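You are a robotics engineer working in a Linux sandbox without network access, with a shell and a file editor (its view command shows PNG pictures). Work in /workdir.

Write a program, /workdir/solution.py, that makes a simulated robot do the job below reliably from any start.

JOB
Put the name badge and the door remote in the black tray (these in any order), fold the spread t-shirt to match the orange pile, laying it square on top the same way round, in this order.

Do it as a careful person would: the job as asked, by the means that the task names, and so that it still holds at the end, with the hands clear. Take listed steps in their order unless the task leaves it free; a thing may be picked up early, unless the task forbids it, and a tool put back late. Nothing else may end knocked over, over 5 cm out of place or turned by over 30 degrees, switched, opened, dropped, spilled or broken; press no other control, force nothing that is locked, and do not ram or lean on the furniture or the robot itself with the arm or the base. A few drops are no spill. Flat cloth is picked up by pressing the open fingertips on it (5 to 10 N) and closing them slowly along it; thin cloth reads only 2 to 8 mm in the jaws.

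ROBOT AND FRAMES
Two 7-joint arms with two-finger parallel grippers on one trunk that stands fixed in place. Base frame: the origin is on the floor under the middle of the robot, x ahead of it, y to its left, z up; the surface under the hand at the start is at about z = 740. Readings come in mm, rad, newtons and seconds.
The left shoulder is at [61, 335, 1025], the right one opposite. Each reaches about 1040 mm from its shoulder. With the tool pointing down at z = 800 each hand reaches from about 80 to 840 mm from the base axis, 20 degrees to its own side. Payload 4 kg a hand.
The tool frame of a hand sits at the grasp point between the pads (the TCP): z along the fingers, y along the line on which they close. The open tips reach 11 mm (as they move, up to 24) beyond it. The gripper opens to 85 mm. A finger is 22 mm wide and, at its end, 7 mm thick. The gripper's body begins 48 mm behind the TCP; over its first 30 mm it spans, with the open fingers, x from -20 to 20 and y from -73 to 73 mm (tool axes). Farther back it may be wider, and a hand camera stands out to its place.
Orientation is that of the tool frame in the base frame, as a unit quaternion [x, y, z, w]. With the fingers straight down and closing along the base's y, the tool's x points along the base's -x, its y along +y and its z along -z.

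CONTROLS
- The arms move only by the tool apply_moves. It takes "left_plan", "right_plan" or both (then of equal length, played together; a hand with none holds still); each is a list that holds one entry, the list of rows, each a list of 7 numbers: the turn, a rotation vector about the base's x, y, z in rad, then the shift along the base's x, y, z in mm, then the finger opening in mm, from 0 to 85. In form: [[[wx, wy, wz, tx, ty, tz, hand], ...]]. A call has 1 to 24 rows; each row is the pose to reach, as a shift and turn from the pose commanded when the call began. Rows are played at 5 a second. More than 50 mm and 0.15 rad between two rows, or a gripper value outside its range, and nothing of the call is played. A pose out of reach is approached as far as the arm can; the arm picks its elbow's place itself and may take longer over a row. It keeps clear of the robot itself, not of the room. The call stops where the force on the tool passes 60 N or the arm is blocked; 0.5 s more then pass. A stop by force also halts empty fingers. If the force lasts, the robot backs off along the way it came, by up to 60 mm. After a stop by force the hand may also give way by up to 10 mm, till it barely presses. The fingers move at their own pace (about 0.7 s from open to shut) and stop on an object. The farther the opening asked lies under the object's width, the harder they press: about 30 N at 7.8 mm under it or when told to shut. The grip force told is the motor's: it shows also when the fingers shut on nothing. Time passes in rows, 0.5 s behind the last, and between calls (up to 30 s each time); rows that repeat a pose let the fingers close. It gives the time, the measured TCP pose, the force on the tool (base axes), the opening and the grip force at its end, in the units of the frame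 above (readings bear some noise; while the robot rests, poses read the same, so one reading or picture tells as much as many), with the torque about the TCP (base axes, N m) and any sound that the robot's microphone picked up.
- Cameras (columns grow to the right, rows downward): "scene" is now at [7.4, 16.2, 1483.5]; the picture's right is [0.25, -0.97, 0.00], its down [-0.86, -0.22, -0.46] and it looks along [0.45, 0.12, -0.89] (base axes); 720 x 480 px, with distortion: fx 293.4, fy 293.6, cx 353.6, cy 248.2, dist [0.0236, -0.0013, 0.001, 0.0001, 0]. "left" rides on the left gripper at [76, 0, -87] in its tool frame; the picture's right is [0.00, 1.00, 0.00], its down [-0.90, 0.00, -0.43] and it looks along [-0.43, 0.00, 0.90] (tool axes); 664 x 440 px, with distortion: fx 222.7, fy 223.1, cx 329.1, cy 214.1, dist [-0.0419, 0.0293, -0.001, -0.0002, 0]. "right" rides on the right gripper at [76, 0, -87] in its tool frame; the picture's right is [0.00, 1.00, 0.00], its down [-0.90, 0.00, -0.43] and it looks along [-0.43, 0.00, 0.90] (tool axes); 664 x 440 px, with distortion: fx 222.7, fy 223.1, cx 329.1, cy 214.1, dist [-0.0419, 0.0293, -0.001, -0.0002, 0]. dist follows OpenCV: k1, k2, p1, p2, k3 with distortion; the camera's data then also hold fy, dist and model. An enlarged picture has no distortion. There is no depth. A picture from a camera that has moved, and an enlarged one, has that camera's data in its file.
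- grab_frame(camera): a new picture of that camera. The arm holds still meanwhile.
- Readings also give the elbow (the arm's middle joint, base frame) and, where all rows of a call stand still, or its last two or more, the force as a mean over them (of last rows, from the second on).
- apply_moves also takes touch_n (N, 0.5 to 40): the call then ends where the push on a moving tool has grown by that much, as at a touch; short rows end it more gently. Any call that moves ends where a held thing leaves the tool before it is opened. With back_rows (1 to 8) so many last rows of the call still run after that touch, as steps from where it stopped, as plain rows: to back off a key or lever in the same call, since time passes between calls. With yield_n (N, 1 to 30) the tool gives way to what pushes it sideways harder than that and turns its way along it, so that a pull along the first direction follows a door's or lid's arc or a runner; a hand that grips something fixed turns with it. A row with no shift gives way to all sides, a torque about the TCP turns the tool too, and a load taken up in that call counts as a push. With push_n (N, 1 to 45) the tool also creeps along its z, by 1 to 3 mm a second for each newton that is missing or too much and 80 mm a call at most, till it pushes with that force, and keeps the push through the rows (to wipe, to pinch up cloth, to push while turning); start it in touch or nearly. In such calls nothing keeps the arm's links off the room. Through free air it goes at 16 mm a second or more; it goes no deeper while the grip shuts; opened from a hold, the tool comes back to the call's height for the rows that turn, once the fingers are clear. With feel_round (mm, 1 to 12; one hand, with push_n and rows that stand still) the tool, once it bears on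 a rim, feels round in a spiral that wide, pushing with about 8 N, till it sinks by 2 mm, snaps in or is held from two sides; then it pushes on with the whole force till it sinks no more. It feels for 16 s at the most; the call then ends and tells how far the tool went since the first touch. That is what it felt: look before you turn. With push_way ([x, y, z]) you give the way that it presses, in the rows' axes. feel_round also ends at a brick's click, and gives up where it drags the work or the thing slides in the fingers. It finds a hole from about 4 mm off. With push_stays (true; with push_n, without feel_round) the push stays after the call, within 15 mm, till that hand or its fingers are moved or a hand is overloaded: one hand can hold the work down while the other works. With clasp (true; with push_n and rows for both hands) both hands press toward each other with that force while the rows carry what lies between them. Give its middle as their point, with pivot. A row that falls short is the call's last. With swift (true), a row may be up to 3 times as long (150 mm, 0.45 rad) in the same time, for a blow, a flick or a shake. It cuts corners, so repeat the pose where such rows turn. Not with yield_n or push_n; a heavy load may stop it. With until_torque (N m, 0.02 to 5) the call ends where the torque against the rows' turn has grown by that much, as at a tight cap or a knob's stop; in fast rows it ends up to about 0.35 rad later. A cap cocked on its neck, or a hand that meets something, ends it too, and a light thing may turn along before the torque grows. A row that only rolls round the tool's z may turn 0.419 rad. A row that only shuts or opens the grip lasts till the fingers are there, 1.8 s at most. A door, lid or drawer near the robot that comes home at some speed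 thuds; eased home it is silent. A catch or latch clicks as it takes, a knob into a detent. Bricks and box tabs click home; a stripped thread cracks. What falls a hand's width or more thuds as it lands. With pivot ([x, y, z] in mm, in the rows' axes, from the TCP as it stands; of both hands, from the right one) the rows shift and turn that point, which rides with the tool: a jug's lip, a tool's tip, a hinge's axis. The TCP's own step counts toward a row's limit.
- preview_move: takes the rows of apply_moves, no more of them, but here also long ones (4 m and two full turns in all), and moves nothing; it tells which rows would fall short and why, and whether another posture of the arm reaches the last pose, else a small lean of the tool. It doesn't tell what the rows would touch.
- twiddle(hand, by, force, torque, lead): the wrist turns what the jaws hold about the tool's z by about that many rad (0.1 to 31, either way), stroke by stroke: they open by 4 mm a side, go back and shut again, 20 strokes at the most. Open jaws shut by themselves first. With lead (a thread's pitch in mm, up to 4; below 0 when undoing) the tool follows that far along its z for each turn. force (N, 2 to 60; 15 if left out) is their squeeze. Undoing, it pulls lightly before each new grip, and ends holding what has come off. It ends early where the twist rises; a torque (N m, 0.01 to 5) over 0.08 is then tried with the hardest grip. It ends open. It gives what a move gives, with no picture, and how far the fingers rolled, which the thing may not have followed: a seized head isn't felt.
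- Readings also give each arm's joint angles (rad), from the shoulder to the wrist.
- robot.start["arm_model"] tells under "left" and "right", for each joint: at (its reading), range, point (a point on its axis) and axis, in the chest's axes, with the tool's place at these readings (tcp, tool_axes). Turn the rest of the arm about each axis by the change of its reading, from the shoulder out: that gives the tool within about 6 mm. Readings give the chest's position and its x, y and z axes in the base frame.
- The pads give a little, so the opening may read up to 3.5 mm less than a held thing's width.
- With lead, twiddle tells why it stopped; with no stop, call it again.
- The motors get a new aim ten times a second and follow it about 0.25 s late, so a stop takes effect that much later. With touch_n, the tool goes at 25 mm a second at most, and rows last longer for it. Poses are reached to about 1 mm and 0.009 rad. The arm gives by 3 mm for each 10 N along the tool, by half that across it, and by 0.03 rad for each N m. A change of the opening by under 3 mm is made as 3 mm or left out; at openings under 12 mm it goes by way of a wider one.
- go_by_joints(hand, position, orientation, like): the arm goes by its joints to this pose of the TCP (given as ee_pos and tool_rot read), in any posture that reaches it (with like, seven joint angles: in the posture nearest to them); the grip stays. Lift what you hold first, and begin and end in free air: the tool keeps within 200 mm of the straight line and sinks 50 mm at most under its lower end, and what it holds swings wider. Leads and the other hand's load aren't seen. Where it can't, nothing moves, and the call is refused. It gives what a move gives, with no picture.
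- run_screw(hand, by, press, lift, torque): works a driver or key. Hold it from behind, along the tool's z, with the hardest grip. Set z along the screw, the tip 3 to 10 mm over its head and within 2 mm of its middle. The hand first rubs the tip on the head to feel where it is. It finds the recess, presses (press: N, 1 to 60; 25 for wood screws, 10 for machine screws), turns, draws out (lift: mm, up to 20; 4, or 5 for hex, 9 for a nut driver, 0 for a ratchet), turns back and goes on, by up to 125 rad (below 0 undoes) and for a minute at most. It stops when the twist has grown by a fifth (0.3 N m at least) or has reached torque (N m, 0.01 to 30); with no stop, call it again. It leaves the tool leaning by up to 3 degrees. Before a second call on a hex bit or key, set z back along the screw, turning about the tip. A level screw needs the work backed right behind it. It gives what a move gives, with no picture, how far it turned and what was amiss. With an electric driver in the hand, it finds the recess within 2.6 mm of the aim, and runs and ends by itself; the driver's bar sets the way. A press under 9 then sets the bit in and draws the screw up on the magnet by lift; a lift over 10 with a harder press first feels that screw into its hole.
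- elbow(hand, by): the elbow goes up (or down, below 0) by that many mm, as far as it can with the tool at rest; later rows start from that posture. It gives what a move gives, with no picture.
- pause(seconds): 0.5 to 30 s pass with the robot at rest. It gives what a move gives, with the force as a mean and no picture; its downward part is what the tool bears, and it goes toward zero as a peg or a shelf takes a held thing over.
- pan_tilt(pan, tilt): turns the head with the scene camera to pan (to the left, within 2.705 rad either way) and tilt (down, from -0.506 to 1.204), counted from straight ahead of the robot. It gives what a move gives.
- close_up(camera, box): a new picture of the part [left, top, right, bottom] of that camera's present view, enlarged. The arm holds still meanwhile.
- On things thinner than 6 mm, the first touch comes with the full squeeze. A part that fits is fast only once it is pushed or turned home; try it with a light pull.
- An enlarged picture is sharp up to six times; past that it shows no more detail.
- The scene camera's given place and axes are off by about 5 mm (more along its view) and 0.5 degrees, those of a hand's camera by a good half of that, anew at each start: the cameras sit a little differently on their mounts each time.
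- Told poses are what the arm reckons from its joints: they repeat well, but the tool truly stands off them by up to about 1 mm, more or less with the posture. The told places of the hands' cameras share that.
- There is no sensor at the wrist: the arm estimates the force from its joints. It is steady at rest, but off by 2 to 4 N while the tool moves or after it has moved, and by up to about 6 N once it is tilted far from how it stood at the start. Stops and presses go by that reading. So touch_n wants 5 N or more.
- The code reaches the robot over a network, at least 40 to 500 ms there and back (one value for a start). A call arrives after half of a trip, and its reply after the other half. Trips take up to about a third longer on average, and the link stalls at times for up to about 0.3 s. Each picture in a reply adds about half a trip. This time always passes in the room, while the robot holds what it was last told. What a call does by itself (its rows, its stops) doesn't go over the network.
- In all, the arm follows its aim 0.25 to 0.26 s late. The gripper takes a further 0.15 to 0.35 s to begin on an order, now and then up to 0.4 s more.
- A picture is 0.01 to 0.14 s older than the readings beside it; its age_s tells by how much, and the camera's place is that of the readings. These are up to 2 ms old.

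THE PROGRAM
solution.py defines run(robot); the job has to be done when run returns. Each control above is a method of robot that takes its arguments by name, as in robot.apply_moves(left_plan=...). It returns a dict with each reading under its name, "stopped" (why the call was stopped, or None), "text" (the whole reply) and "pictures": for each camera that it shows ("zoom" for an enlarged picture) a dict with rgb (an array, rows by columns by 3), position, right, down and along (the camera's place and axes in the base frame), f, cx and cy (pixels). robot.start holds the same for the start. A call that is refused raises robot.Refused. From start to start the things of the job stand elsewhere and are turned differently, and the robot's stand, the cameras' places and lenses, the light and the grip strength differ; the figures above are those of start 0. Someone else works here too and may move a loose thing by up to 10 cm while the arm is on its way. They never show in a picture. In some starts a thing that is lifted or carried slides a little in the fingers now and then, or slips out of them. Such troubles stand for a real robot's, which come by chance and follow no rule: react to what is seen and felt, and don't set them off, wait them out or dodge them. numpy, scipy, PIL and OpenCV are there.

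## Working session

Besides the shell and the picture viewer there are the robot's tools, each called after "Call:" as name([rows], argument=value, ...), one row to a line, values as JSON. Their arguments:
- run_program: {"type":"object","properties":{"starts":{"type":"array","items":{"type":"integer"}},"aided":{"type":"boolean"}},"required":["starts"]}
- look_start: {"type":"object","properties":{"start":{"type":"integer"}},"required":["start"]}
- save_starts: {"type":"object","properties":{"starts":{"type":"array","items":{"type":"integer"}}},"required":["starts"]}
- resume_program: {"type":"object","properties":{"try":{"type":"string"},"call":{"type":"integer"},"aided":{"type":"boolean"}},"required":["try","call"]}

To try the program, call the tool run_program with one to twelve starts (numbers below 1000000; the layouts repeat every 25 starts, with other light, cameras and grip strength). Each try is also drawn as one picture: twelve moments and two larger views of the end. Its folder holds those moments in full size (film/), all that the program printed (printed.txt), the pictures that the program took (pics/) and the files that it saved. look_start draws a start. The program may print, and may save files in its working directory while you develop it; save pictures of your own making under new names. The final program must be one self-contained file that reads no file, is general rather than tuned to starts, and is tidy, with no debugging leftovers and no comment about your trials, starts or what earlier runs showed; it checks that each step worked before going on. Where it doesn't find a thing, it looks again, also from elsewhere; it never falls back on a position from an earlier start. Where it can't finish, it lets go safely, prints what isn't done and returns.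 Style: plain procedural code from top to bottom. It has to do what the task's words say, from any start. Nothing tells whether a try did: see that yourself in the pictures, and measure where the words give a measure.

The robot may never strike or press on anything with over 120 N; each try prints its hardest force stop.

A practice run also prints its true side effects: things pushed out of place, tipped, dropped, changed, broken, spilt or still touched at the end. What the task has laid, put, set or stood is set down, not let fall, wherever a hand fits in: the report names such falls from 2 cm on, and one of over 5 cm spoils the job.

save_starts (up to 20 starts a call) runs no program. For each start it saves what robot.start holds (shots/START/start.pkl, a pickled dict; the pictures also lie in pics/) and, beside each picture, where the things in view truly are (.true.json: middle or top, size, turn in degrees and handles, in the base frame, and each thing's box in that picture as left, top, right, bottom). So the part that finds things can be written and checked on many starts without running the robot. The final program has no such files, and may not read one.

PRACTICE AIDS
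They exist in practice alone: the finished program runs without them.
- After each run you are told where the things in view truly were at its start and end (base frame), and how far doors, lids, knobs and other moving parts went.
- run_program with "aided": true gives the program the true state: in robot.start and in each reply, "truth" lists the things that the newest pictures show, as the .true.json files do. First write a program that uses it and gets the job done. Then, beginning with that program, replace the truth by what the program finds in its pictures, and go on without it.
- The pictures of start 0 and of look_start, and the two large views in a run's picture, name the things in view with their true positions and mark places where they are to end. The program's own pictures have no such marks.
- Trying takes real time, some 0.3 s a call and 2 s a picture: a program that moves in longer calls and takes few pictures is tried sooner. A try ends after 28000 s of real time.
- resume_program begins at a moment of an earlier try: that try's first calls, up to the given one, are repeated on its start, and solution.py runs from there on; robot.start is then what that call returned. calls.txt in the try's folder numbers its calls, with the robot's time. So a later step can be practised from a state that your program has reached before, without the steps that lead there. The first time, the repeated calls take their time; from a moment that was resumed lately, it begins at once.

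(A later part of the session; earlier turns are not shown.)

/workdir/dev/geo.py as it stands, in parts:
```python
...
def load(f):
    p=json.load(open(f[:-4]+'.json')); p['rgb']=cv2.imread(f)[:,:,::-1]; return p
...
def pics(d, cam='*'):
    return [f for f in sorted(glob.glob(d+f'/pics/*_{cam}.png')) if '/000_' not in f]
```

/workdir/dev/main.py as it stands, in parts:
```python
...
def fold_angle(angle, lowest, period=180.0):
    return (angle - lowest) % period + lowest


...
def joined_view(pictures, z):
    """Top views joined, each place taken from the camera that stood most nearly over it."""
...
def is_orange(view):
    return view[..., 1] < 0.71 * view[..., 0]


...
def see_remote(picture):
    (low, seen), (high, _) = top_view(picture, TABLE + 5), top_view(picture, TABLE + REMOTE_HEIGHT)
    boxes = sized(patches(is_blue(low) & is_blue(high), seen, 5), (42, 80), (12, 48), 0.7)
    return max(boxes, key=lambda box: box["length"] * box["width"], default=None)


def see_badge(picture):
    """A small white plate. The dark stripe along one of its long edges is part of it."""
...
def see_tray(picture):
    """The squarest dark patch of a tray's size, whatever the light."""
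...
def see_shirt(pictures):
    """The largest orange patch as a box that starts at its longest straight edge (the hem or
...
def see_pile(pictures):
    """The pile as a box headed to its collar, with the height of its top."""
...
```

```bash
cd /workdir; ls; ls dev runs; cat dev/main.py
```

```text
dev
pics
runs
shots
solution.py
start0
dev:
a.png
b.png
e1.py
e2.py
e3.py
e4.py
e5.py
e6.py
e7.py
e8.py
fin.py
geo.py
last.py
lib.py
m0.png
m1.png
m2.png
m3.png
m4.png
main.py
mont.py
reach.py
srs.py
t.png
t1.py
truths.txt
v.png
view.py
w.png

runs:
003_start0
004_start1
005_start3
006_start3
007_start1
008_start0
008_start1
009_start0
009_start1
009_start3
009_start5
010_start102
010_start206
010_start307
010_start410
010_start513
010_start616
010_start722
010_start824
"""Put the name badge and the door remote in the tray, then fold the t-shirt onto the pile.

The shirt is folded in two goes, each time pinched with both hands on the line that becomes
a crease. First it is lifted by the waist and laid down with its lower half underneath. Then
it is lifted by one side and laid on the pile to and fro, which folds both sides under.

Lengths are in mm and angles in degrees, in the base frame. A heading is a direction on the
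table. A pose is (place of the shut fingertips, rotation of the tool, opening). A box is a
dict with middle, heading, length and width.
"""
import cv2
import numpy as np
from scipy.spatial.transform import Rotation

TABLE = 740.0
HANDS = ("left", "right")
SHOULDER = {"left": np.array([61.0, 335.0, 1025.0]), "right": np.array([61.0, -335.0, 1025.0])}
ELBOW_UP = [0.2, 0.1, 0.0, 1.8, 0.0, 1.1, 0.0]
TIP = 23.0  # from the TCP to the shut fingertips
HAND = 333.0  # from the fingertips to the wrist
REACH = 722.0  # from the shoulder to the wrist
OPEN = 85.0
FINGER_WIDTH, FINGER_THICKNESS = 22.0, 7.0

BADGE_WIDTH, BADGE_HEIGHT = 30.0, 12.0
REMOTE_HEIGHT = 16.0
TRAY_HEIGHT, TRAY_WALL, TRAY_FLOOR = 28.0, 5.0, 4.0
TWO_LAYERS, FOUR_LAYERS = 2.0, 5.6  # the least that so much pinched cloth reads in the jaws

MAP_CORNER, MAP_SIZE = np.array([170, -530]), (860, 1260)  # the table, drawn at 1 mm a pixel
SEARCH_SPOTS = [(700, -300), (600, -200), (820, -250), (420, -300), (700, 0), (420, 0)]

readings = {}
openings = {}


class Failure(Exception):
    """The job cannot go on."""


# ---------------------------------------------------------------- geometry

def towards(heading):
    return np.array([np.cos(np.radians(heading)), np.sin(np.radians(heading))])


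def heading_of(vector):
    return float(np.degrees(np.arctan2(vector[1], vector[0])))


def fold_angle(angle, lowest, period=180.0):
    return (angle - lowest) % period + lowest


def point_of(box, ahead, left):
    """The point so far ahead and to the left of a box's middle."""
    return box["middle"] + ahead * towards(box["heading"]) + left * towards(box["heading"] + 90)


def seen_from(box, points):
    """How far points lie ahead and to the left of a box's middle."""
    offsets = np.asarray(points) - box["middle"]
    return offsets @ towards(box["heading"]), offsets @ towards(box["heading"] + 90)


def outline_of(box):
    steps = np.linspace(-0.5, 0.5, 5)
    return np.array([point_of(box, a * box["length"], b * box["width"])
                     for a in steps for b in steps if 0.5 in (abs(a), abs(b))])


def outside(box, points):
    """How far each point lies outside a box; below 0 inside it."""
    ahead, left = seen_from(box, points)
    return np.maximum(abs(ahead) - box["length"] / 2, abs(left) - box["width"] / 2)


def attitude(heading, sideways=0.0, back=0.0):
    """Fingers down, closing across the heading, with the camera ahead and the wrist leaning
    to the left (sideways) and against the heading (back)."""
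    lean = Rotation.from_euler("ZXY", [heading, -sideways, -back], degrees=True)
    return lean * Rotation.from_quat([1, 0, 0, 0])


def lean_to_reach(hand, place, z, heading):
    """The least lean of the wrist to its shoulder that reaches a place: (sideways, back)."""
    away = place - SHOULDER[hand][:2]
    for lean in np.arange(0.0, 45.0):
        out = np.linalg.norm(away) - HAND * np.sin(np.radians(lean))
        up = z + HAND * np.cos(np.radians(lean)) - SHOULDER[hand][2]
        if np.hypot(out, up) < REACH:
            ahead, left = towards(heading_of(away) - heading)
            return -lean * left, lean * ahead
    raise Failure("a place is out of reach")


# ---------------------------------------------------------------- moving

def pose_of(hand):
    turn = Rotation.from_quat(readings[hand + "_tool_rot"])
    return np.array(readings[hand + "_ee_pos"]) + turn.apply([0, 0, TIP]), turn, openings[hand]


def tcp_of(pose):
    return pose[0] - pose[1].apply([0, 0, TIP])


def raised(pose, by):
    return pose[0] + [0, 0, by], pose[1], pose[2]


def opened(pose, opening):
    return pose[0], pose[1], opening


def play(robot, rows, **options):
    """Play rows, each a pose for one or both hands. Gives the reason of a stop, or None."""
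    for first in range(0, len(rows), 24):
        part = rows[first:first + 24]
        plans = {}
        for hand in part[0]:
            now = pose_of(hand)
            plans[hand + "_plan"] = [[[*(row[hand][1] * now[1].inv()).as_rotvec().tolist(),
                                       *(tcp_of(row[hand]) - tcp_of(now)).tolist(),
                                       float(row[hand][2])] for row in part]]
            openings[hand] = part[-1][hand][2]
        readings.update(robot.apply_moves(**plans, **options))
        if readings["stopped"]:
            return readings["stopped"]
    return None


def try_move(robot, *goals, step=45.0, **options):
    """Go through goals in straight lines, both hands in step. Gives the reason of a stop."""
    rows, last = [], {hand: pose_of(hand) for hand in goals[0]}
    for goal in goals:
        shifts = {hand: goal[hand][0] - last[hand][0] for hand in goal}
        turns = {hand: (goal[hand][1] * last[hand][1].inv()).as_rotvec() for hand in goal}
        count = 1 + int(max(max(np.linalg.norm(shifts[hand]) / step,
                                np.linalg.norm(turns[hand]) / 0.12) for hand in goal))
        for share in np.arange(1, count + 1) / count:
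            rows.append({hand: (last[hand][0] + share * shifts[hand],
                                Rotation.from_rotvec(share * turns[hand]) * last[hand][1],
                                goal[hand][2]) for hand in goal})
        last = goal
    return play(robot, rows, **options)


def move(robot, *goals, step=45.0):
    stop = try_move(robot, *goals, step=step)
    if stop:
        raise Failure(f"a move was stopped: {stop}")
    for hand, pose in goals[-1].items():
        if np.linalg.norm(pose_of(hand)[0] - pose[0]) > 20:
            raise Failure(f"the {hand} hand fell short of its goal")


def set_fingers(robot, hands, opening):
    play(robot, [{hand: opened(pose_of(hand), opening) for hand in hands}] * 2)


def rise(robot, hands, by):
    move(robot, {hand: raised(pose_of(hand), by) for hand in hands})


def lookout(spot, height):
    """The pose in which a hand's camera has a spot of the table in clear view from a height."""
    back = float(np.interp(spot[0], [300, 850], [10, 24]))
    turn = attitude(0, 0, back)
    camera = np.array([spot[0] - height * np.tan(np.radians(back - 7.5)), spot[1], TABLE + height])
    return camera + turn.apply([-76, 0, 87 + TIP]), turn, OPEN


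def take_posture(robot, hand, pose):
    """Go to a pose in free air with the elbow up, where it is clear of the room."""
    readings.update(robot.go_by_joints(hand=hand, position=tcp_of(pose).tolist(),
                                       orientation=pose[1].as_quat().tolist(), like=ELBOW_UP))
    if readings["stopped"]:
        raise Failure(f"a move was stopped: {readings['stopped']}")


def photograph(robot, hand):
    return robot.grab_frame(camera=hand)["pictures"][hand]


def look(robot, hand, spot, height):
    move(robot, {hand: lookout(spot, height)})
    return photograph(robot, hand)


# ---------------------------------------------------------------- seeing

def top_view(picture, z):
    """A hand camera's picture drawn on the level z of the map, and where it shows that level."""
    x, y = np.meshgrid(MAP_CORNER[0] + np.arange(MAP_SIZE[0]), MAP_CORNER[1] + np.arange(MAP_SIZE[1]))
    rays = np.dstack([x, y, np.full(x.shape, z)]) - picture["position"]
    depth = np.maximum(rays @ picture["along"], 1.0)
    a = np.clip(rays @ picture["right"] / depth, -2, 2)
    b = np.clip(rays @ picture["down"] / depth, -2, 2)
    k1, k2, p1, p2, k3 = picture.get("dist", np.zeros(5))
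    r = a * a + b * b
    bulge = 1 + r * (k1 + r * (k2 + r * k3))
    column = picture["cx"] + picture["f"] * (a * bulge + 2 * p1 * a * b + p2 * (r + 2 * a * a))
    row = picture["cy"] + picture.get("fy", picture["f"]) * (b * bulge + p1 * (r + 2 * b * b) + 2 * p2 * a * b)
    rgb = cv2.GaussianBlur(np.asarray(picture["rgb"], np.float32), (0, 0), 0.7)
    clear_of_fingers = (b < 0.12) | ((abs(a) < 0.27) & (b < 0.5))
    seen = clear_of_fingers & (r < 3) & (row > 1) & (column > 1) & (column < rgb.shape[1] - 2)
    view = cv2.remap(rgb, column.astype(np.float32), row.astype(np.float32), cv2.INTER_LINEAR)
    return view + 1.0, seen


def joined_view(pictures, z):
    """Top views joined, each place taken from the camera that stood most nearly over it."""
    rows, columns = np.indices(MAP_SIZE[::-1])
    joined = np.ones((*rows.shape, 3), np.float32)
    nearest = np.full(rows.shape, np.inf)
    for picture in pictures:
        view, seen = top_view(picture, z)
        x, y = np.asarray(picture["position"])[:2] - MAP_CORNER
        distance = np.hypot(columns - x, rows - y)
        better = seen & (distance < nearest)
        joined[better], nearest[better] = view[better], distance[better]
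    return joined, np.isfinite(nearest)


def morph(image, operation, size):
    disc = cv2.getStructuringElement(cv2.MORPH_ELLIPSE, (size, size))
    return cv2.morphologyEx(image.astype(np.uint8), operation, disc)


def patches(mask, seen, least_width):
    """The outlines of a mask's patches that are wholly in view, each with the box round it."""
    mask = morph(mask & seen, cv2.MORPH_OPEN, least_width)
    well_seen = morph(np.pad(seen[1:-1, 1:-1], 1), cv2.MORPH_ERODE, 5)
    found = []
    for contour in cv2.findContours(mask, cv2.RETR_EXTERNAL, cv2.CHAIN_APPROX_NONE)[0]:
        middle, (length, width), heading = cv2.minAreaRect(contour)
        if width > length:
            length, width, heading = width, length, heading + 90
        if width > 0 and well_seen[contour[:, 0, 1], contour[:, 0, 0]].mean() > 0.99:
            found.append({"middle": MAP_CORNER + middle, "heading": heading, "length": length + 1,
                          "width": width + 1, "fill": cv2.contourArea(contour) / (length * width),
                          "outline": MAP_CORNER + contour[:, 0].astype(float)})
    return found


def sized(boxes, lengths, widths, fill):
    return [box for box in boxes if lengths[0] < box["length"] < lengths[1]
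            and widths[0] < box["width"] < widths[1] and box["fill"] > fill]


def mean_over(image, box):
    points = [point_of(box, a * box["length"], b * box["width"])
              for a in np.linspace(-0.45, 0.45, 15) for b in (-0.4, 0, 0.4)]
    columns, rows = np.clip(np.round(points - MAP_CORNER).astype(int), 0, np.subtract(MAP_SIZE, 1)).T
    return float(image[rows, columns].mean())


def is_orange(view):
    return view[..., 1] < 0.71 * view[..., 0]


def is_blue(view):
    return (view[..., 0] < 0.58 * view[..., 2]) & (view[..., 1] < 0.78 * view[..., 2])


def see_remote(picture):
    (low, seen), (high, _) = top_view(picture, TABLE + 5), top_view(picture, TABLE + REMOTE_HEIGHT)
    boxes = sized(patches(is_blue(low) & is_blue(high), seen, 5), (42, 80), (12, 48), 0.7)
    return max(boxes, key=lambda box: box["length"] * box["width"], default=None)


def see_badge(picture):
    """A small white plate. The dark stripe along one of its long edges is part of it."""
    view, seen = top_view(picture, TABLE + BADGE_HEIGHT)
    white = morph(np.minimum(view.min(axis=2), 255), cv2.MORPH_CLOSE, 7).astype(np.float32)
    ground = morph(white, cv2.MORPH_OPEN, 41).astype(np.float32)
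    brightest = morph(white, cv2.MORPH_DILATE, 25).astype(np.float32)
    mask = (white > 1.2 * ground + 5) & (white > 0.6 * brightest + 0.4 * ground)
    boxes = sized(patches(mask, seen, 9), (48, 70), (14, 37), 0.75)
    if not boxes:
        return None
    badge = max(boxes, key=lambda box: mean_over(white - ground, box))
    beside = {side: mean_over(view.mean(axis=2), dict(
        badge, middle=point_of(badge, 0, side * (badge["width"] / 2 + 4)), width=3)) for side in (1, -1)}
    stripe = max(BADGE_WIDTH - badge["width"], 0) * min(beside, key=beside.get)
    return dict(badge, middle=point_of(badge, 0, stripe / 2), width=badge["width"] + abs(stripe))


def see_tray(picture):
    """The squarest dark patch of a tray's size, whatever the light."""
    (low, seen), (high, _) = top_view(picture, TABLE + 2), top_view(picture, TABLE + TRAY_HEIGHT)
    brightness = np.maximum(low.max(axis=2), high.max(axis=2))
    table = np.median(brightness[seen & ~is_orange(low)])
    boxes = [box for share in np.arange(0.3, 0.85, 0.05)
             for box in sized(patches(brightness < share * table, seen, 5), (135, 185), (100, 140), 0.85)]
    return max(boxes, key=lambda box: box["fill"], default=None)


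def see_shirt(pictures):
    """The largest orange patch as a box that starts at its longest straight edge (the hem or
    the waist fold) and is headed to the collar; its width is that of the body."""
    view, seen = joined_view(pictures, TABLE + 4)
    boxes = sized(patches(is_orange(view), seen, 5), (440, 900), (280, 850), 0.55)
    if not boxes:
        return None
    patch = max(boxes, key=lambda box: box["length"] * box["width"])
    outline = patch["outline"]
    corners = cv2.approxPolyDP(outline.astype(np.float32), 10, True)[:, 0]
    start, end = max(zip(corners, np.roll(corners, 1, axis=0)), key=lambda ends: np.linalg.norm(ends[1] - ends[0]))
    edge = {"middle": (start + end) / 2, "heading": heading_of(end - start) + 90}
    if seen_from(edge, patch["middle"])[0] < 0:
        edge["heading"] += 180
    ahead, left = seen_from(edge, outline)
    on_edge = (abs(ahead) < 15) & (abs(left) < 0.45 * np.linalg.norm(end - start))
    slope, offset = np.polyfit(left[on_edge], ahead[on_edge], 1)
    edge = {"middle": point_of(edge, offset, 0), "heading": edge["heading"] - np.degrees(np.arctan(slope))}
    ahead, left = seen_from(edge, outline)
    low = (ahead > 15) & (ahead < 50)
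    sides = np.median(left[low & (left > 0)]), np.median(left[low & (left < 0)])
    return {"middle": point_of(edge, ahead.max() / 2, np.mean(sides)), "heading": fold_angle(edge["heading"], -180, 360),
            "length": ahead.max(), "width": sides[0] - sides[1], "outline": outline}


def pile_patch(pictures, z):
    view, seen = joined_view(pictures, z)
    boxes = sized(patches(is_orange(view), seen, 5), (280, 480), (200, 380), 0.8)
    return max(boxes, key=lambda box: box["fill"], default=None)


def level_of(pictures, box):
    """The height at which two pictures agree best on what lies within a box."""
    columns, rows = np.round(outline_of(box) - MAP_CORNER).astype(int).T
    inner = cv2.fillConvexPoly(np.zeros(MAP_SIZE[::-1], np.uint8), cv2.convexHull(np.c_[columns, rows]), 1)

    def agreement(z):
        views = [top_view(picture, z) for picture in pictures]
        shared = (inner > 0) & views[0][1] & views[1][1]
        details = [(view[..., 0] - cv2.GaussianBlur(view[..., 0], (0, 0), 8))[shared] for view, _ in views]
        return np.corrcoef(*details)[0, 1] if shared.sum() > 2000 else -1.0

    rough = max(np.arange(TABLE, TABLE + 130, 10), key=agreement)
    return max(rough + np.arange(-6, 7, 2), key=agreement)


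def see_pile(pictures):
    """The pile as a box headed to its collar, with the height of its top."""
    pile = pile_patch(pictures, TABLE + 30)
    if pile is None:
        return None
    top = level_of(pictures[:2], dict(pile, length=0.8 * pile["length"], width=0.7 * pile["width"]))
    pile = pile_patch(pictures, top - 5)
    if pile is None:
        return None
    ahead, left = seen_from(pile, pile["outline"])
    inset = pile["length"] / 2 - abs(ahead)
    across = abs(left) < 0.42 * pile["width"]
    collar_ahead = inset[across & (ahead > 0)].mean() > inset[across & (ahead < 0)].mean()
    heading = pile["heading"] + (0 if collar_ahead else 180)
    return dict(pile, heading=fold_angle(heading, -180, 360), top=top)
```

```bash
cd /workdir; cat dev/lib.py; echo ------; cat dev/e7.py; echo ------; cat dev/t1.py; echo -----; cat dev/geo.py
```

```text
import time
import numpy as np
import cv2
from scipy.spatial.transform import Rotation as Rot, Slerp

HANDS = ("left", "right")
DOWN = Rot.from_quat([0, 1, 0, 0])
S = {}

def tool(yaw=0.0, lean=(0, 0, 0)):
    return Rot.from_rotvec(np.radians(lean)) * Rot.from_euler("z", yaw, degrees=True) * DOWN

def note(r):
    for h in HANDS:
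        if h + "_ee_pos" in r:
            S[h] = [np.array(r[h + "_ee_pos"], float), Rot.from_quat(r[h + "_tool_rot"]), S.get(h, [0, 0, min(85., r[h + "_width"])])[2]]
    S["r"] = r
    return r

def show(tag):
    r = S["r"]
    print(tag, "t=%.1f" % r["clock"], "real %.0f" % (time.time() - S["t0"]), "stop", r["stopped"])
    for h in HANDS:
        if h + "_ee_pos" in r:
            print("   ", h, r[h + "_ee_pos"], "F", r[h + "_ft_force"], "w", r[h + "_width"], "g", r[h + "_grip_force"], "el", r[h + "_elbow"], "q", np.round(r[h + "_joint angles"], 2).tolist())

def play(robot, paths, **kw):
    n = len(next(iter(paths.values())))
    for i in range(0, n, 24):
        plans = {}
        for h, path in paths.items():
            p0, R0, _ = S[h]
            plans[h + "_plan"] = [[[*map(float, (R * R0.inv()).as_rotvec()), *map(float, p - p0), float(w)] for p, R, w in path[i:i + 24]]]
        r = note(robot.apply_moves(**plans, **kw))
        for h, path in paths.items():
            S[h][2] = path[i:i + 24][-1][2]
        if r["stopped"]:
            break
    return r

def go(robot, step=40.0, turn=0.12, rows=1, **kw):
    """kw: left=[(p,R,w),...] waypoints"""
    ways = {h: kw.pop(h) for h in HANDS if h in kw}
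    ways = {h: (w if isinstance(w, list) else [w]) for h, w in ways.items()}
    cur = {h: tuple(S[h]) for h in ways}
    paths = {h: [] for h in ways}
    for k in range(len(next(iter(ways.values())))):
        goal = {h: tuple(c if g is None else g for c, g in zip(cur[h], ways[h][k])) for h in ways}
        n = rows
        for h in ways:
            n = max(n, int(np.ceil(np.linalg.norm(np.array(goal[h][0]) - cur[h][0]) / step)), int(np.ceil((goal[h][1] * cur[h][1].inv()).magnitude() / turn)))
        for h in ways:
            (p0, R0, w0), (p1, R1, w1) = cur[h], goal[h]
            p1 = np.array(p1, float)
            rv = (R1 * R0.inv()).as_rotvec()
            paths[h] += [(p0 + (p1 - p0) * i / n, Rot.from_rotvec(rv * i / n) * R0, w0 + (w1 - w0) * i / n) for i in range(1, n + 1)]
            cur[h] = (p1, R1, w1)
    return play(robot, paths, **kw)

def begin(robot):
    S["t0"] = time.time()
    note(robot.start)

def snap(robot, *cams):
    out = []
    for c in cams or ("scene",):
        r = robot.grab_frame(camera=c)
        out.append(r["pictures"][c])
    return out

def at(tip, yaw, wrist=(0, 0), w=None):
    """pose whose closed fingertips are at tip; wrist = lean (deg) of the wrist toward +x, +y"""
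    R = Rot.from_rotvec(np.radians([-wrist[1], wrist[0], 0])) * tool(yaw)
    return (np.array(tip, float) - R.apply([0, 0, 23]), R, w)

def pinch(robot, hands=HANDS, n=7, rate=5.0):
    kw = dict(push_n=n, push_way=[0, 0, -1])
    go(robot, rows=4, **{h: (None, None, None) for h in hands}, **kw); show("press")
    k = int(round((S[hands[0]][2] - 13) / rate))
    paths = {h: [(S[h][0], S[h][1], w) for i, w in enumerate([*np.linspace(S[h][2], 13, k + 1)[1:], 0, 0])] for h in hands}
    play(robot, paths, **kw); show("pinch")

def unpinch(robot, w1, hands=HANDS, n=5, rate=5.0):
    kw = dict(push_n=n, push_way=[0, 0, -1])
    go(robot, rows=4, **{h: (None, None, None) for h in hands}, **kw); show("press")
    k = int(round((w1 - 13) / rate))
    paths = {h: [(S[h][0], S[h][1], w) for i, w in enumerate(np.linspace(13, w1, k + 1))] for h in hands}
    play(robot, paths, **kw); show("unpinch")

def shirt(r):
    for t in r.get("truth", []):
        if t["name"] == "orange t-shirt":
            print("truth", t["own_corners"], t["neck"], t["top_z"])
            return t

def held(c, z, th, half, yaw, lean_l, lean_r, w):
    """both hands on a line with heading th through c: left ahead, right behind.
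    lean = (a, b): wrist toward the left of the heading by a, against the heading by b"""
    out = {}
    H = Rot.from_euler("z", th, degrees=True)
    for h, s, (a, b), y in (("left", 1, lean_l, yaw[0]), ("right", -1, lean_r, yaw[1])):
        R = H * Rot.from_euler("x", -a, degrees=True) * Rot.from_euler("y", -b, degrees=True) * tool(y)
        tip = np.array([*c, z], float) + H.apply([s * half, 0, 0])
        out[h] = (tip - R.apply([0, 0, 23]), R, w)
    return out

def many(*ws):
    return {h: [w[h] for w in ws] for h in HANDS}
------
O = np.array([601.5, -161.5]); U = np.array([-0.027, 0.9996]); V = np.array([0.9996, 0.027])
def waist(x, y, z, al, ar, w, b=25): return held((x, y), z, 1.5, 222, (180, 180), (al, b), (ar, 0), w)
VAR = {533.3: dict(u=333, ow=75, n=7, yv=-430, hv=310), 441.4: dict(u=338, ow=60, n=10, yv=-450, hv=290),
       523.1: dict(u=338, ow=85, n=7, yv=-450, hv=290), 440.9: dict(u=333, ow=75, n=10, yv=-410, hv=330)}
def run(robot):
    begin(robot)
    v = VAR[robot.start["left_ee_pos"][0]]; print(v)
    go(robot, step=45, left=((450, 250, 1000), tool(100), 45), right=((450, -200, 1000), tool(100), 45))
    go(robot, step=45, left=((650, 200, 1000), tool(180), 45), right=((400, -100, 1000), tool(180), 45))
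    y = O[1] + v["u"]
    go(robot, step=45, **many(waist(592.5, y, 850, 0, 0, 45), waist(592.5, y, 750, 0, 0, 45))); show("above")
    pinch(robot)
    go(robot, step=25, **many(waist(590, y + 15, 800, 0, 0, 0), waist(565, 300, 1092, 0, -30, 0, 35))); show("up")
    snap(robot, "scene")
    go(robot, step=22, **many(waist(565, 260, 1080, 0, -30, 0, 35), waist(565, -90, 765, 0, 0, 0, 35), waist(565, -110, 752, 0, 0, 0, 35))); show("down")
    go(robot, left=(None, None, 40), right=(None, None, 40))
    go(robot, step=45, **many(waist(565, -110, 900, 0, 0, 40, 35)))
    go(robot, step=45, left=((550, 400, 1000), tool(225), v["ow"]), right=((450, -250, 1000), tool(225), v["ow"])); show("away")
    t = shirt(robot.grab_frame(camera="scene"))
    neck = np.array(t["neck"][:2])
    s = neck - 55 * U - 148 * V
    w = np.array([565, -110]) + 2 * U - 148 * V
    half = np.linalg.norm(s - w) / 2; c = (s + w) / 2; th = np.degrees(np.arctan2(*(s - w)[::-1]))
    print("S", s, "W", w, half, th)
    def side(c, z, th, ll, lr, w): return held(c, z, th, half, (180, 180), ll, lr, w)
    go(robot, step=45, **many(side(c, 850, th, (0, 0), (0, 0), v["ow"]), side(c, 756, th, (0, 0), (0, 0), v["ow"]))); show("above")
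    snap(robot, "left", "right")
    pinch(robot, n=v["n"])
    go(robot, step=25, **many(side(c + (10, 0), 800, th, (0, 0), (0, 0), 0), side(c + (90, 0), 950, th, (10, 0), (10, 5), 0))); show("half up")
    snap(robot, "scene")
    go(robot, step=28, **many(side((570, 40), 1225, th, (45, 0), (40, 20), 0))); show("up")
    snap(robot, "scene")
    xc = 246 + half
    go(robot, step=28, **many(side((480, -20), 1225, 45, (45, 15), (30, 25), 0), side((xc + 10, -90), 1225, 1, (45, 20), (20, 25), 0))); show("turned")
    snap(robot, "scene")
    go(robot, step=20, **many(side((xc, -200), 1215, 1, (50, 20), (20, 20), 0), side((xc, v["yv"]), 779 + v["hv"], 1, (50, 20), (30, 5), 0))); show("wall")
    snap(robot, "scene")
    go(robot, step=18, **many(side((xc, v["yv"]), 779 + 255, 1, (50, 20), (30, 5), 0), side((xc, -330), 779 + 145, 1, (45, 15), (32, 0), 0))); show("half down")
    snap(robot, "scene")
    go(robot, step=18, **many(side((xc, -220), 779 + 25, 1, (40, 10), (35, 0), 0))); show("down")
    snap(robot, "scene", "left", "right")
    go(robot, left=(None, None, 40), right=(None, None, 40))
    go(robot, step=40, **many(side((xc, -150), 900, 1, (40, 10), (35, 0), 40)))
    go(robot, step=45, left=((450, 200, 1000), tool(180), 85), right=((400, -300, 1060), tool(180, (0, -15, 0)), 85)); show("away")
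    shirt(robot.grab_frame(camera="scene")); snap(robot, "right")
------
import sys,glob,json,time; sys.path.insert(0,'/workdir/dev')
import geo
from main import *
def truth(d):
    n=int(d.split('start')[1])%25; T={}
    for c in ('right','scene'):
        for t in json.load(open(f'/workdir/shots/{n}/pics/000_{c}.true.json'))['things']:
            T[t['name']]=t
    return T
def f(b,t=None):
    if b is None: return 'NONE'
    s='%.0fx%.0f f%.2f'%(b['length'],b['width'],b.get('fill',0))
    if t: 
        m=t.get('middle') or t.get('top'); s+=' d(%+.0f,%+.0f,%+.0f)'%(*(b['middle']-m[:2]),fold_angle(b['heading']-t.get('yaw_deg',0),-90))
    else: s+=' (%.0f,%.0f,%.1f)'%(*b['middle'],b['heading'])
    return s
if __name__=='__main__':
  for d in sorted(glob.glob('/workdir/runs/010*')):
    T=truth(d); L=[geo.load(x) for x in geo.pics(d,'left')]; R=[geo.load(x) for x in geo.pics(d,'right')]
    if d.endswith('102'): print(T['name badge'])
    t=time.time(); print(d[-3:],'shirt',f(see_shirt(L)),end=' ')
    p=see_pile(R[:2]); print('pile',f(p),p and p['top'],'%.1fs'%(time.time()-t))
    for r in (R[1],R[2],L[1]):
        print('    tray',f(see_tray(r),T['black tray']),'| badge',f(see_badge(r),T['name badge']),'| remote',f(see_remote(r),T['door remote']))
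-----
import pickle, numpy as np, cv2, json
def project(p, P):
    P=np.asarray(P,float); d=P-np.asarray(p['position'])
    z=d@np.asarray(p['along']); x=d@np.asarray(p['right'])/z; y=d@np.asarray(p['down'])/z
    k=p.get('dist')
    if k is not None:
        k1,k2,p1,p2,k3=k; r2=x*x+y*y; s=1+k1*r2+k2*r2*r2+k3*r2**3
        x,y=x*s+2*p1*x*y+p2*(r2+2*x*x), y*s+p1*(r2+2*y*y)+2*p2*x*y
    u=p['cx']+p['f']*x; v=p['cy']+p.get('fy',p['f'])*y
    return np.where(z>1,u,-1e4),np.where(z>1,v,-1e4)
def top(p,z=742,x0=100,x1=1100,y0=-600,y1=700,s=1.0,grid=True):
    X,Y=np.meshgrid(np.arange(x1,x0,-s),np.arange(y1,y0,-s),indexing='ij')
    u,v=project(p,np.stack([X,Y,np.full_like(X,z)],-1))
    im=cv2.remap(np.ascontiguousarray(p['rgb'][:,:,::-1]),u.astype('f4'),v.astype('f4'),cv2.INTER_CUBIC)
    if grid:
        for x in range(int(x0//100*100+100),x1,100):
            r=int((x1-x)/s); im[r,::3]=(255,255,0); cv2.putText(im,str(x),(2,r-2),0,.45,(0,255,255),1)
        for y in range(int(y0//100*100+100),y1,100):
            c=int((y1-y)/s); im[::3,c]=(255,255,0); cv2.putText(im,str(y),(c+2,12),0,.45,(0,255,255),1)
    return im
def load(f):
    p=json.load(open(f[:-4]+'.json')); p['rgb']=cv2.imread(f)[:,:,::-1]; return p
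import glob
def pics(d, cam='*'):
    return [f for f in sorted(glob.glob(d+f'/pics/*_{cam}.png')) if '/000_' not in f]
```

```bash
cd /workdir; cat dev/e8.py; cat shots/2/pics/000_right.true.json | head -c 3000; ls runs/010_start102/pics; cat dev/fin.py dev/last.py dev/view.py; nproc
```

```text
def run(robot):
    begin(robot)
    for h, y, s in (("left", 200, 1), ("right", -300, -1)):
        R = tool(180, (0, -12, 0))
        note(robot.go_by_joints(hand=h, position=[410, y, 1070], orientation=R.as_quat().tolist(), like=[0.35, 0.1, 0, 1.8, 0, 1.1, 0]))
    print(S["r"]["stopped"], S["r"]["left_elbow"], S["r"]["right_elbow"], S["r"]["right_joint angles"])
    snap(robot, "left", "right")
    go(robot, step=45, left=((620, 200, 1070), tool(180, (0, -20, 0)), 85), right=((640, -300, 1000), tool(180, (0, -15, 0)), 85))
    snap(robot, "left", "right")
    go(robot, step=45, right=((700, -240, 880), tool(180, (0, -10, 0)), 85))
    snap(robot, "right")
{"time_s": 0.0, "things": [{"name": "name badge", "centre": [663.0, -201.0, 746.0], "size": [60.0, 30.0, 13.0], "yaw": -109.0, "tilt": 0, "foot_top_z": [740.0, 753.0], "box": [350, 252, 385, 273]}, {"name": "black tray", "top": [752.0, -373.0, 744.0], "size": [150.0, 110.0], "yaw": -96.0}, {"name": "door remote", "centre": [758.0, -198.0, 748.0], "size": [62.0, 34.0, 16.0], "yaw": -86.0, "tilt": 0, "foot_top_z": [740.0, 756.0], "box": [350, 290, 380, 306]}, {"name": "orange t-shirt", "centre": [592.0, 205.0, 742.0], "corners": [[215.0, 368.0, 742.0], [353.0, -169.0, 742.0], [850.0, -156.0, 742.0], [959.0, 388.0, 742.0]], "top_z": 747.0, "own_corners": [[353.0, -169.0, 742.0], [850.0, -156.0, 742.0], [949.0, 397.0, 741.0], [225.0, 378.0, 741.0]], "lies_open": 1.0, "neck": [583.0, 518.0, 742.0], "box": [380, 45, 717, 374]},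 {"name": "folded orange t-shirt", "centre": [406.0, -329.0, 769.0], "size": [286.0, 372.0, 20.0], "yaw": -89.0, "tilt": 0, "foot_top_z": [760.0, 779.0], "box": [144, -20, 397, 231]}, {"name": "folded orange t-shirt", "centre": [411.0, -323.0, 750.0], "size": [286.0, 372.0, 20.0], "yaw": -91.0, "tilt": 0, "foot_top_z": [740.0, 760.0], "box": [364, -15, 405, 217]}, {"name": "black tray", "centre": [752.0, -373.0, 754.0], "size": [160.0, 120.0, 28.0], "yaw": -96.0, "tilt": 0, "foot_top_z": [740.0, 768.0], "box": [242, 269, 323, 325]}]}000_left.json
000_left.png
000_right.json
000_right.png
000_scene.json
000_scene.png
005_left.json
005_left.png
006_right.json
006_right.png
008_left.json
008_left.png
009_right.json
009_right.png
012_right.json
012_right.png
import sys, glob, os; sys.path.insert(0,'/workdir/dev')
from geo import *
# fin.py run : last scene picture (cropped) and the last right-hand picture as a top view, for each start of the run
rows=[]
for d in sorted(glob.glob(f'/workdir/runs/{sys.argv[1]}*')):
    sc=sorted(glob.glob(d+'/pics/*_scene.png'))[-1]; r=sorted(glob.glob(d+'/pics/*_right.png'))[-1]
    a=cv2.resize(cv2.imread(sc)[130:370,410:650],(480,480),interpolation=cv2.INTER_CUBIC)
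    b=top(load(r),795,170,650,-560,-80,1.0,False)
    cs=np.array([[-186,-143],[186,-143],[186,143],[-186,143]])@np.array([[np.cos(.0175),np.sin(.0175)],[-np.sin(.0175),np.cos(.0175)]])+[406,-329]
    cv2.polylines(b,[np.array([[-80-y,650-x] for x,y in cs],'i4')],True,(0,255,0),1)
    cv2.putText(a,os.path.basename(d),(5,20),0,.7,(0,255,0),2)
    rows.append(np.hstack([a,b]))
if len(rows)%2 and len(rows)>1: rows.append(rows[0]*0)
cv2.imwrite('/workdir/dev/v.png',np.vstack([np.hstack(rows[i:i+2]) for i in range(0,len(rows),2)]))
import sys,glob,os,subprocess
run=sys.argv[1]; fs=sorted(os.path.basename(f)[:-4] for f in glob.glob(f'/workdir/runs/{run}*/pics/*.png') if not os.path.basename(f).startswith('000'))
sel=eval(sys.argv[2]); items=[]
for s in sel:
    if isinstance(s,int): items.append(fs[s])
    else: items.append(fs[s[0]]+':'+s[1])
subprocess.run(['python3','/workdir/dev/view.py',sys.argv[3] if len(sys.argv)>3 else 'v',run,*items]); print(fs)
import sys, glob; sys.path.insert(0,'/workdir/dev')
from geo import *
# usage: view.py out run item... ; item = name or name:t (top view)
out,run=sys.argv[1:3]; ims=[]
for it in sys.argv[3:]:
    a=it.split(':'); f=glob.glob(f'/workdir/runs/{run}*/pics/{a[0]}*.png')[0] if not a[0].startswith('f') else glob.glob(f'/workdir/runs/{run}*/film/{a[0][1:]}*.png')[0]
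    if len(a)>1:
        z=float(a[2]) if len(a)>2 else 745
        p=load(f)
        if a[1]=='t': im=top(p,z,170,1010,-560,700,1.75)
        elif a[1]=='p': im=top(p,z,170,650,-560,160,1.0)
        elif a[1]=='s': im=top(p,z,330,850,-210,570,780/720)
    else: im=cv2.imread(f)
    c=np.zeros((480,720,3),'u1'); k=min(720/im.shape[1],480/im.shape[0]); im=cv2.resize(im,None,fx=k,fy=k,interpolation=cv2.INTER_AREA)
    c[:im.shape[0],:im.shape[1]]=im[:480,:720]; cv2.putText(c,it,(500,470),0,.7,(0,255,0),2); ims.append(c)
if len(ims)%2: ims.append(ims[0]*0)
cv2.imwrite(f'/workdir/dev/{out}.png',np.vstack([np.hstack(ims[i:i+2]) for i in range(0,len(ims),2)]))
2
```

```bash
cd /workdir; cat > dev/t1.py <<'EOF'
import sys,glob,json,time; sys.path.insert(0,'/workdir/dev')
import geo
from main import *
def truth(d):
    n=int(d.split('start')[1])%25; T={}
    for c in ('right','scene','left'):
        for t in json.load(open(f'/workdir/shots/{n}/pics/000_{c}.true.json'))['things']:
            if 'centre' in t: T[t['name']]=t
    return T
def f(b,t=None):
    if b is None: return 'NONE'
    s='%.0fx%.0f f%.2f'%(b['length'],b['width'],b.get('fill',0))
    if t: 
        s+=' d(%+.0f,%+.0f,%+.0f)'%(*(b['middle']-t['centre'][:2]),fold_angle(b['heading']-t.get('yaw',0),-90))
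    else: s+=' (%.0f,%.0f,%.1f)'%(*b['middle'],b['heading'])
    return s
if __name__=='__main__':
  for d in sorted(glob.glob('/workdir/runs/010*')):
    T=truth(d); L=[geo.load(x) for x in geo.pics(d,'left')]; R=[geo.load(x) for x in geo.pics(d,'right')]
    t=time.time(); print(d[-3:],'shirt',f(see_shirt(L)),end=' ')
    p=see_pile(R[:2]); print('pile',f(p),p and p['top'],'%.1fs'%(time.time()-t))
    for r in (R[1],R[2],L[1]):
        print('    tray',f(see_tray(r),T['black tray']),'| badge',f(see_badge(r),T['name badge']),'| remote',f(see_remote(r),T['door remote']))
EOF
python3 dev/t1.py
cat > dev/t2.py <<'EOF'
import sys,glob,json,time; sys.path.insert(0,'/workdir/dev')
import geo
from main import *
d='/workdir/runs/010_start102'
L=[geo.load(x) for x in geo.pics(d,'left')]; R=[geo.load(x) for x in geo.pics(d,'right')]
ims=[]
for ps,z in ((L,744),(R[:2],775)):
    v,s=joined_view(ps,z); v=np.clip(v,0,255).astype('u1')[:,:,::-1].copy(); v[~s]=0
    m=is_orange(v[:,:,::-1].astype('f4'))&s
    cs=cv2.findContours(m.astype('u1'),cv2.RETR_EXTERNAL,cv2.CHAIN_APPROX_NONE)[0]; cv2.drawContours(v,cs,-1,(0,255,0),1)
    ims.append(np.rot90(v.transpose(1,0,2),2))
cv2.imwrite('/workdir/dev/v.png',cv2.resize(np.vstack(ims),None,fx=.7,fy=.7,interpolation=cv2.INTER_AREA))
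EOF
python3 dev/t2.py
```

```text
102 shirt NONE pile NONE None 0.4s
    tray 156x116 f0.97 d(+3,+2,-0) | badge 59x30 f0.91 d(+4,+3,+1) | remote 60x32 f0.93 d(+4,+0,-1)
    tray 151x118 f0.97 d(+3,-2,-0) | badge NONE | remote 61x34 f0.93 d(+4,-0,-1)
    tray NONE | badge 61x30 f0.90 d(-1,+3,+0) | remote 56x34 f0.77 d(-1,+2,-1)
206 shirt NONE pile NONE None 0.2s
    tray 159x119 f0.96 d(+3,+2,+0) | badge 60x30 f0.91 d(+3,+4,+0) | remote 64x35 f0.93 d(+4,+2,-0)
    tray NONE | badge NONE | remote 64x36 f0.93 d(+2,+1,-0)
    tray NONE | badge 61x30 f0.91 d(+0,-4,-1) | remote 58x35 f0.74 d(+0,-4,-1)
307 shirt NONE pile NONE None 0.3s
    tray 176x118 f0.92 d(+4,-7,-1) | badge 58x30 f0.90 d(+5,-1,-0) | remote 61x32 f0.92 d(+2,-3,+0)
    tray NONE | badge 58x30 f0.92 d(+6,-0,+0) | remote 60x34 f0.93 d(+2,-1,+0)
    tray NONE | badge 60x30 f0.91 d(+2,+11,+0) | remote NONE
410 shirt NONE pile NONE None 0.3s
    tray 156x116 f0.97 d(-0,-1,+0) | badge 60x30 f0.91 d(-1,-1,+0) | remote 64x34 f0.93 d(-1,-3,-0)
    tray 157x120 f0.98 d(+1,-2,+0) | badge 60x30 f0.91 d(-0,-1,-0) | remote 62x35 f0.94 d(-0,-2,-0)
    tray NONE | badge 62x30 f0.92 d(-4,-2,-1) | remote 58x34 f0.71 d(-3,-1,-1)
513 shirt NONE pile NONE None 0.2s
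    tray 159x119 f0.97 d(-1,-4,+0) | badge 60x30 f0.91 d(-1,-2,+0) | remote 62x36 f0.93 d(-2,-4,+0)
    tray 160x122 f0.97 d(-1,-6,-0) | badge 61x30 f0.92 d(-3,-2,-1) | remote 63x35 f0.92 d(-1,-4,+0)
    tray NONE | badge 61x30 f0.92 d(+0,+0,-0) | remote 58x34 f0.73 d(+0,+1,+1)
616 shirt NONE pile NONE None 0.3s
    tray 157x117 f0.97 d(+4,-2,+0) | badge 60x30 f0.91 d(+4,-1,+1) | remote 63x34 f0.93 d(+4,-3,+0)
    tray NONE | badge 60x30 f0.91 d(+3,-2,+0) | remote 63x35 f0.92 d(+4,-4,+0)
    tray NONE | badge 60x30 f0.90 d(+1,+12,-1) | remote 56x34 f0.74 d(-0,+11,-1)
722 shirt NONE pile NONE None 0.3s
    tray 161x118 f0.95 d(+2,-2,-0) | badge 60x30 f0.89 d(+2,-1,+1) | remote 64x35 f0.90 d(+1,-2,-0)
    tray NONE | badge 60x30 f0.89 d(+1,-0,+0) | remote 62x35 f0.93 d(+1,-2,+0)
    tray NONE | badge 62x30 f0.89 d(-0,+0,+0) | remote 58x33 f0.76 d(-0,+1,-0)
824 shirt NONE pile NONE None 0.2s
    tray 157x117 f0.96 d(+2,-4,+0) | badge 59x30 f0.89 d(+3,-3,+0) | remote 62x32 f0.92 d(+3,-6,-1)
    tray NONE | badge NONE | remote 61x33 f0.94 d(+3,-5,-1)
    tray NONE | badge 61x30 f0.87 d(+0,+4,-1) | remote 53x31 f0.74 d(+1,+3,-0)
```

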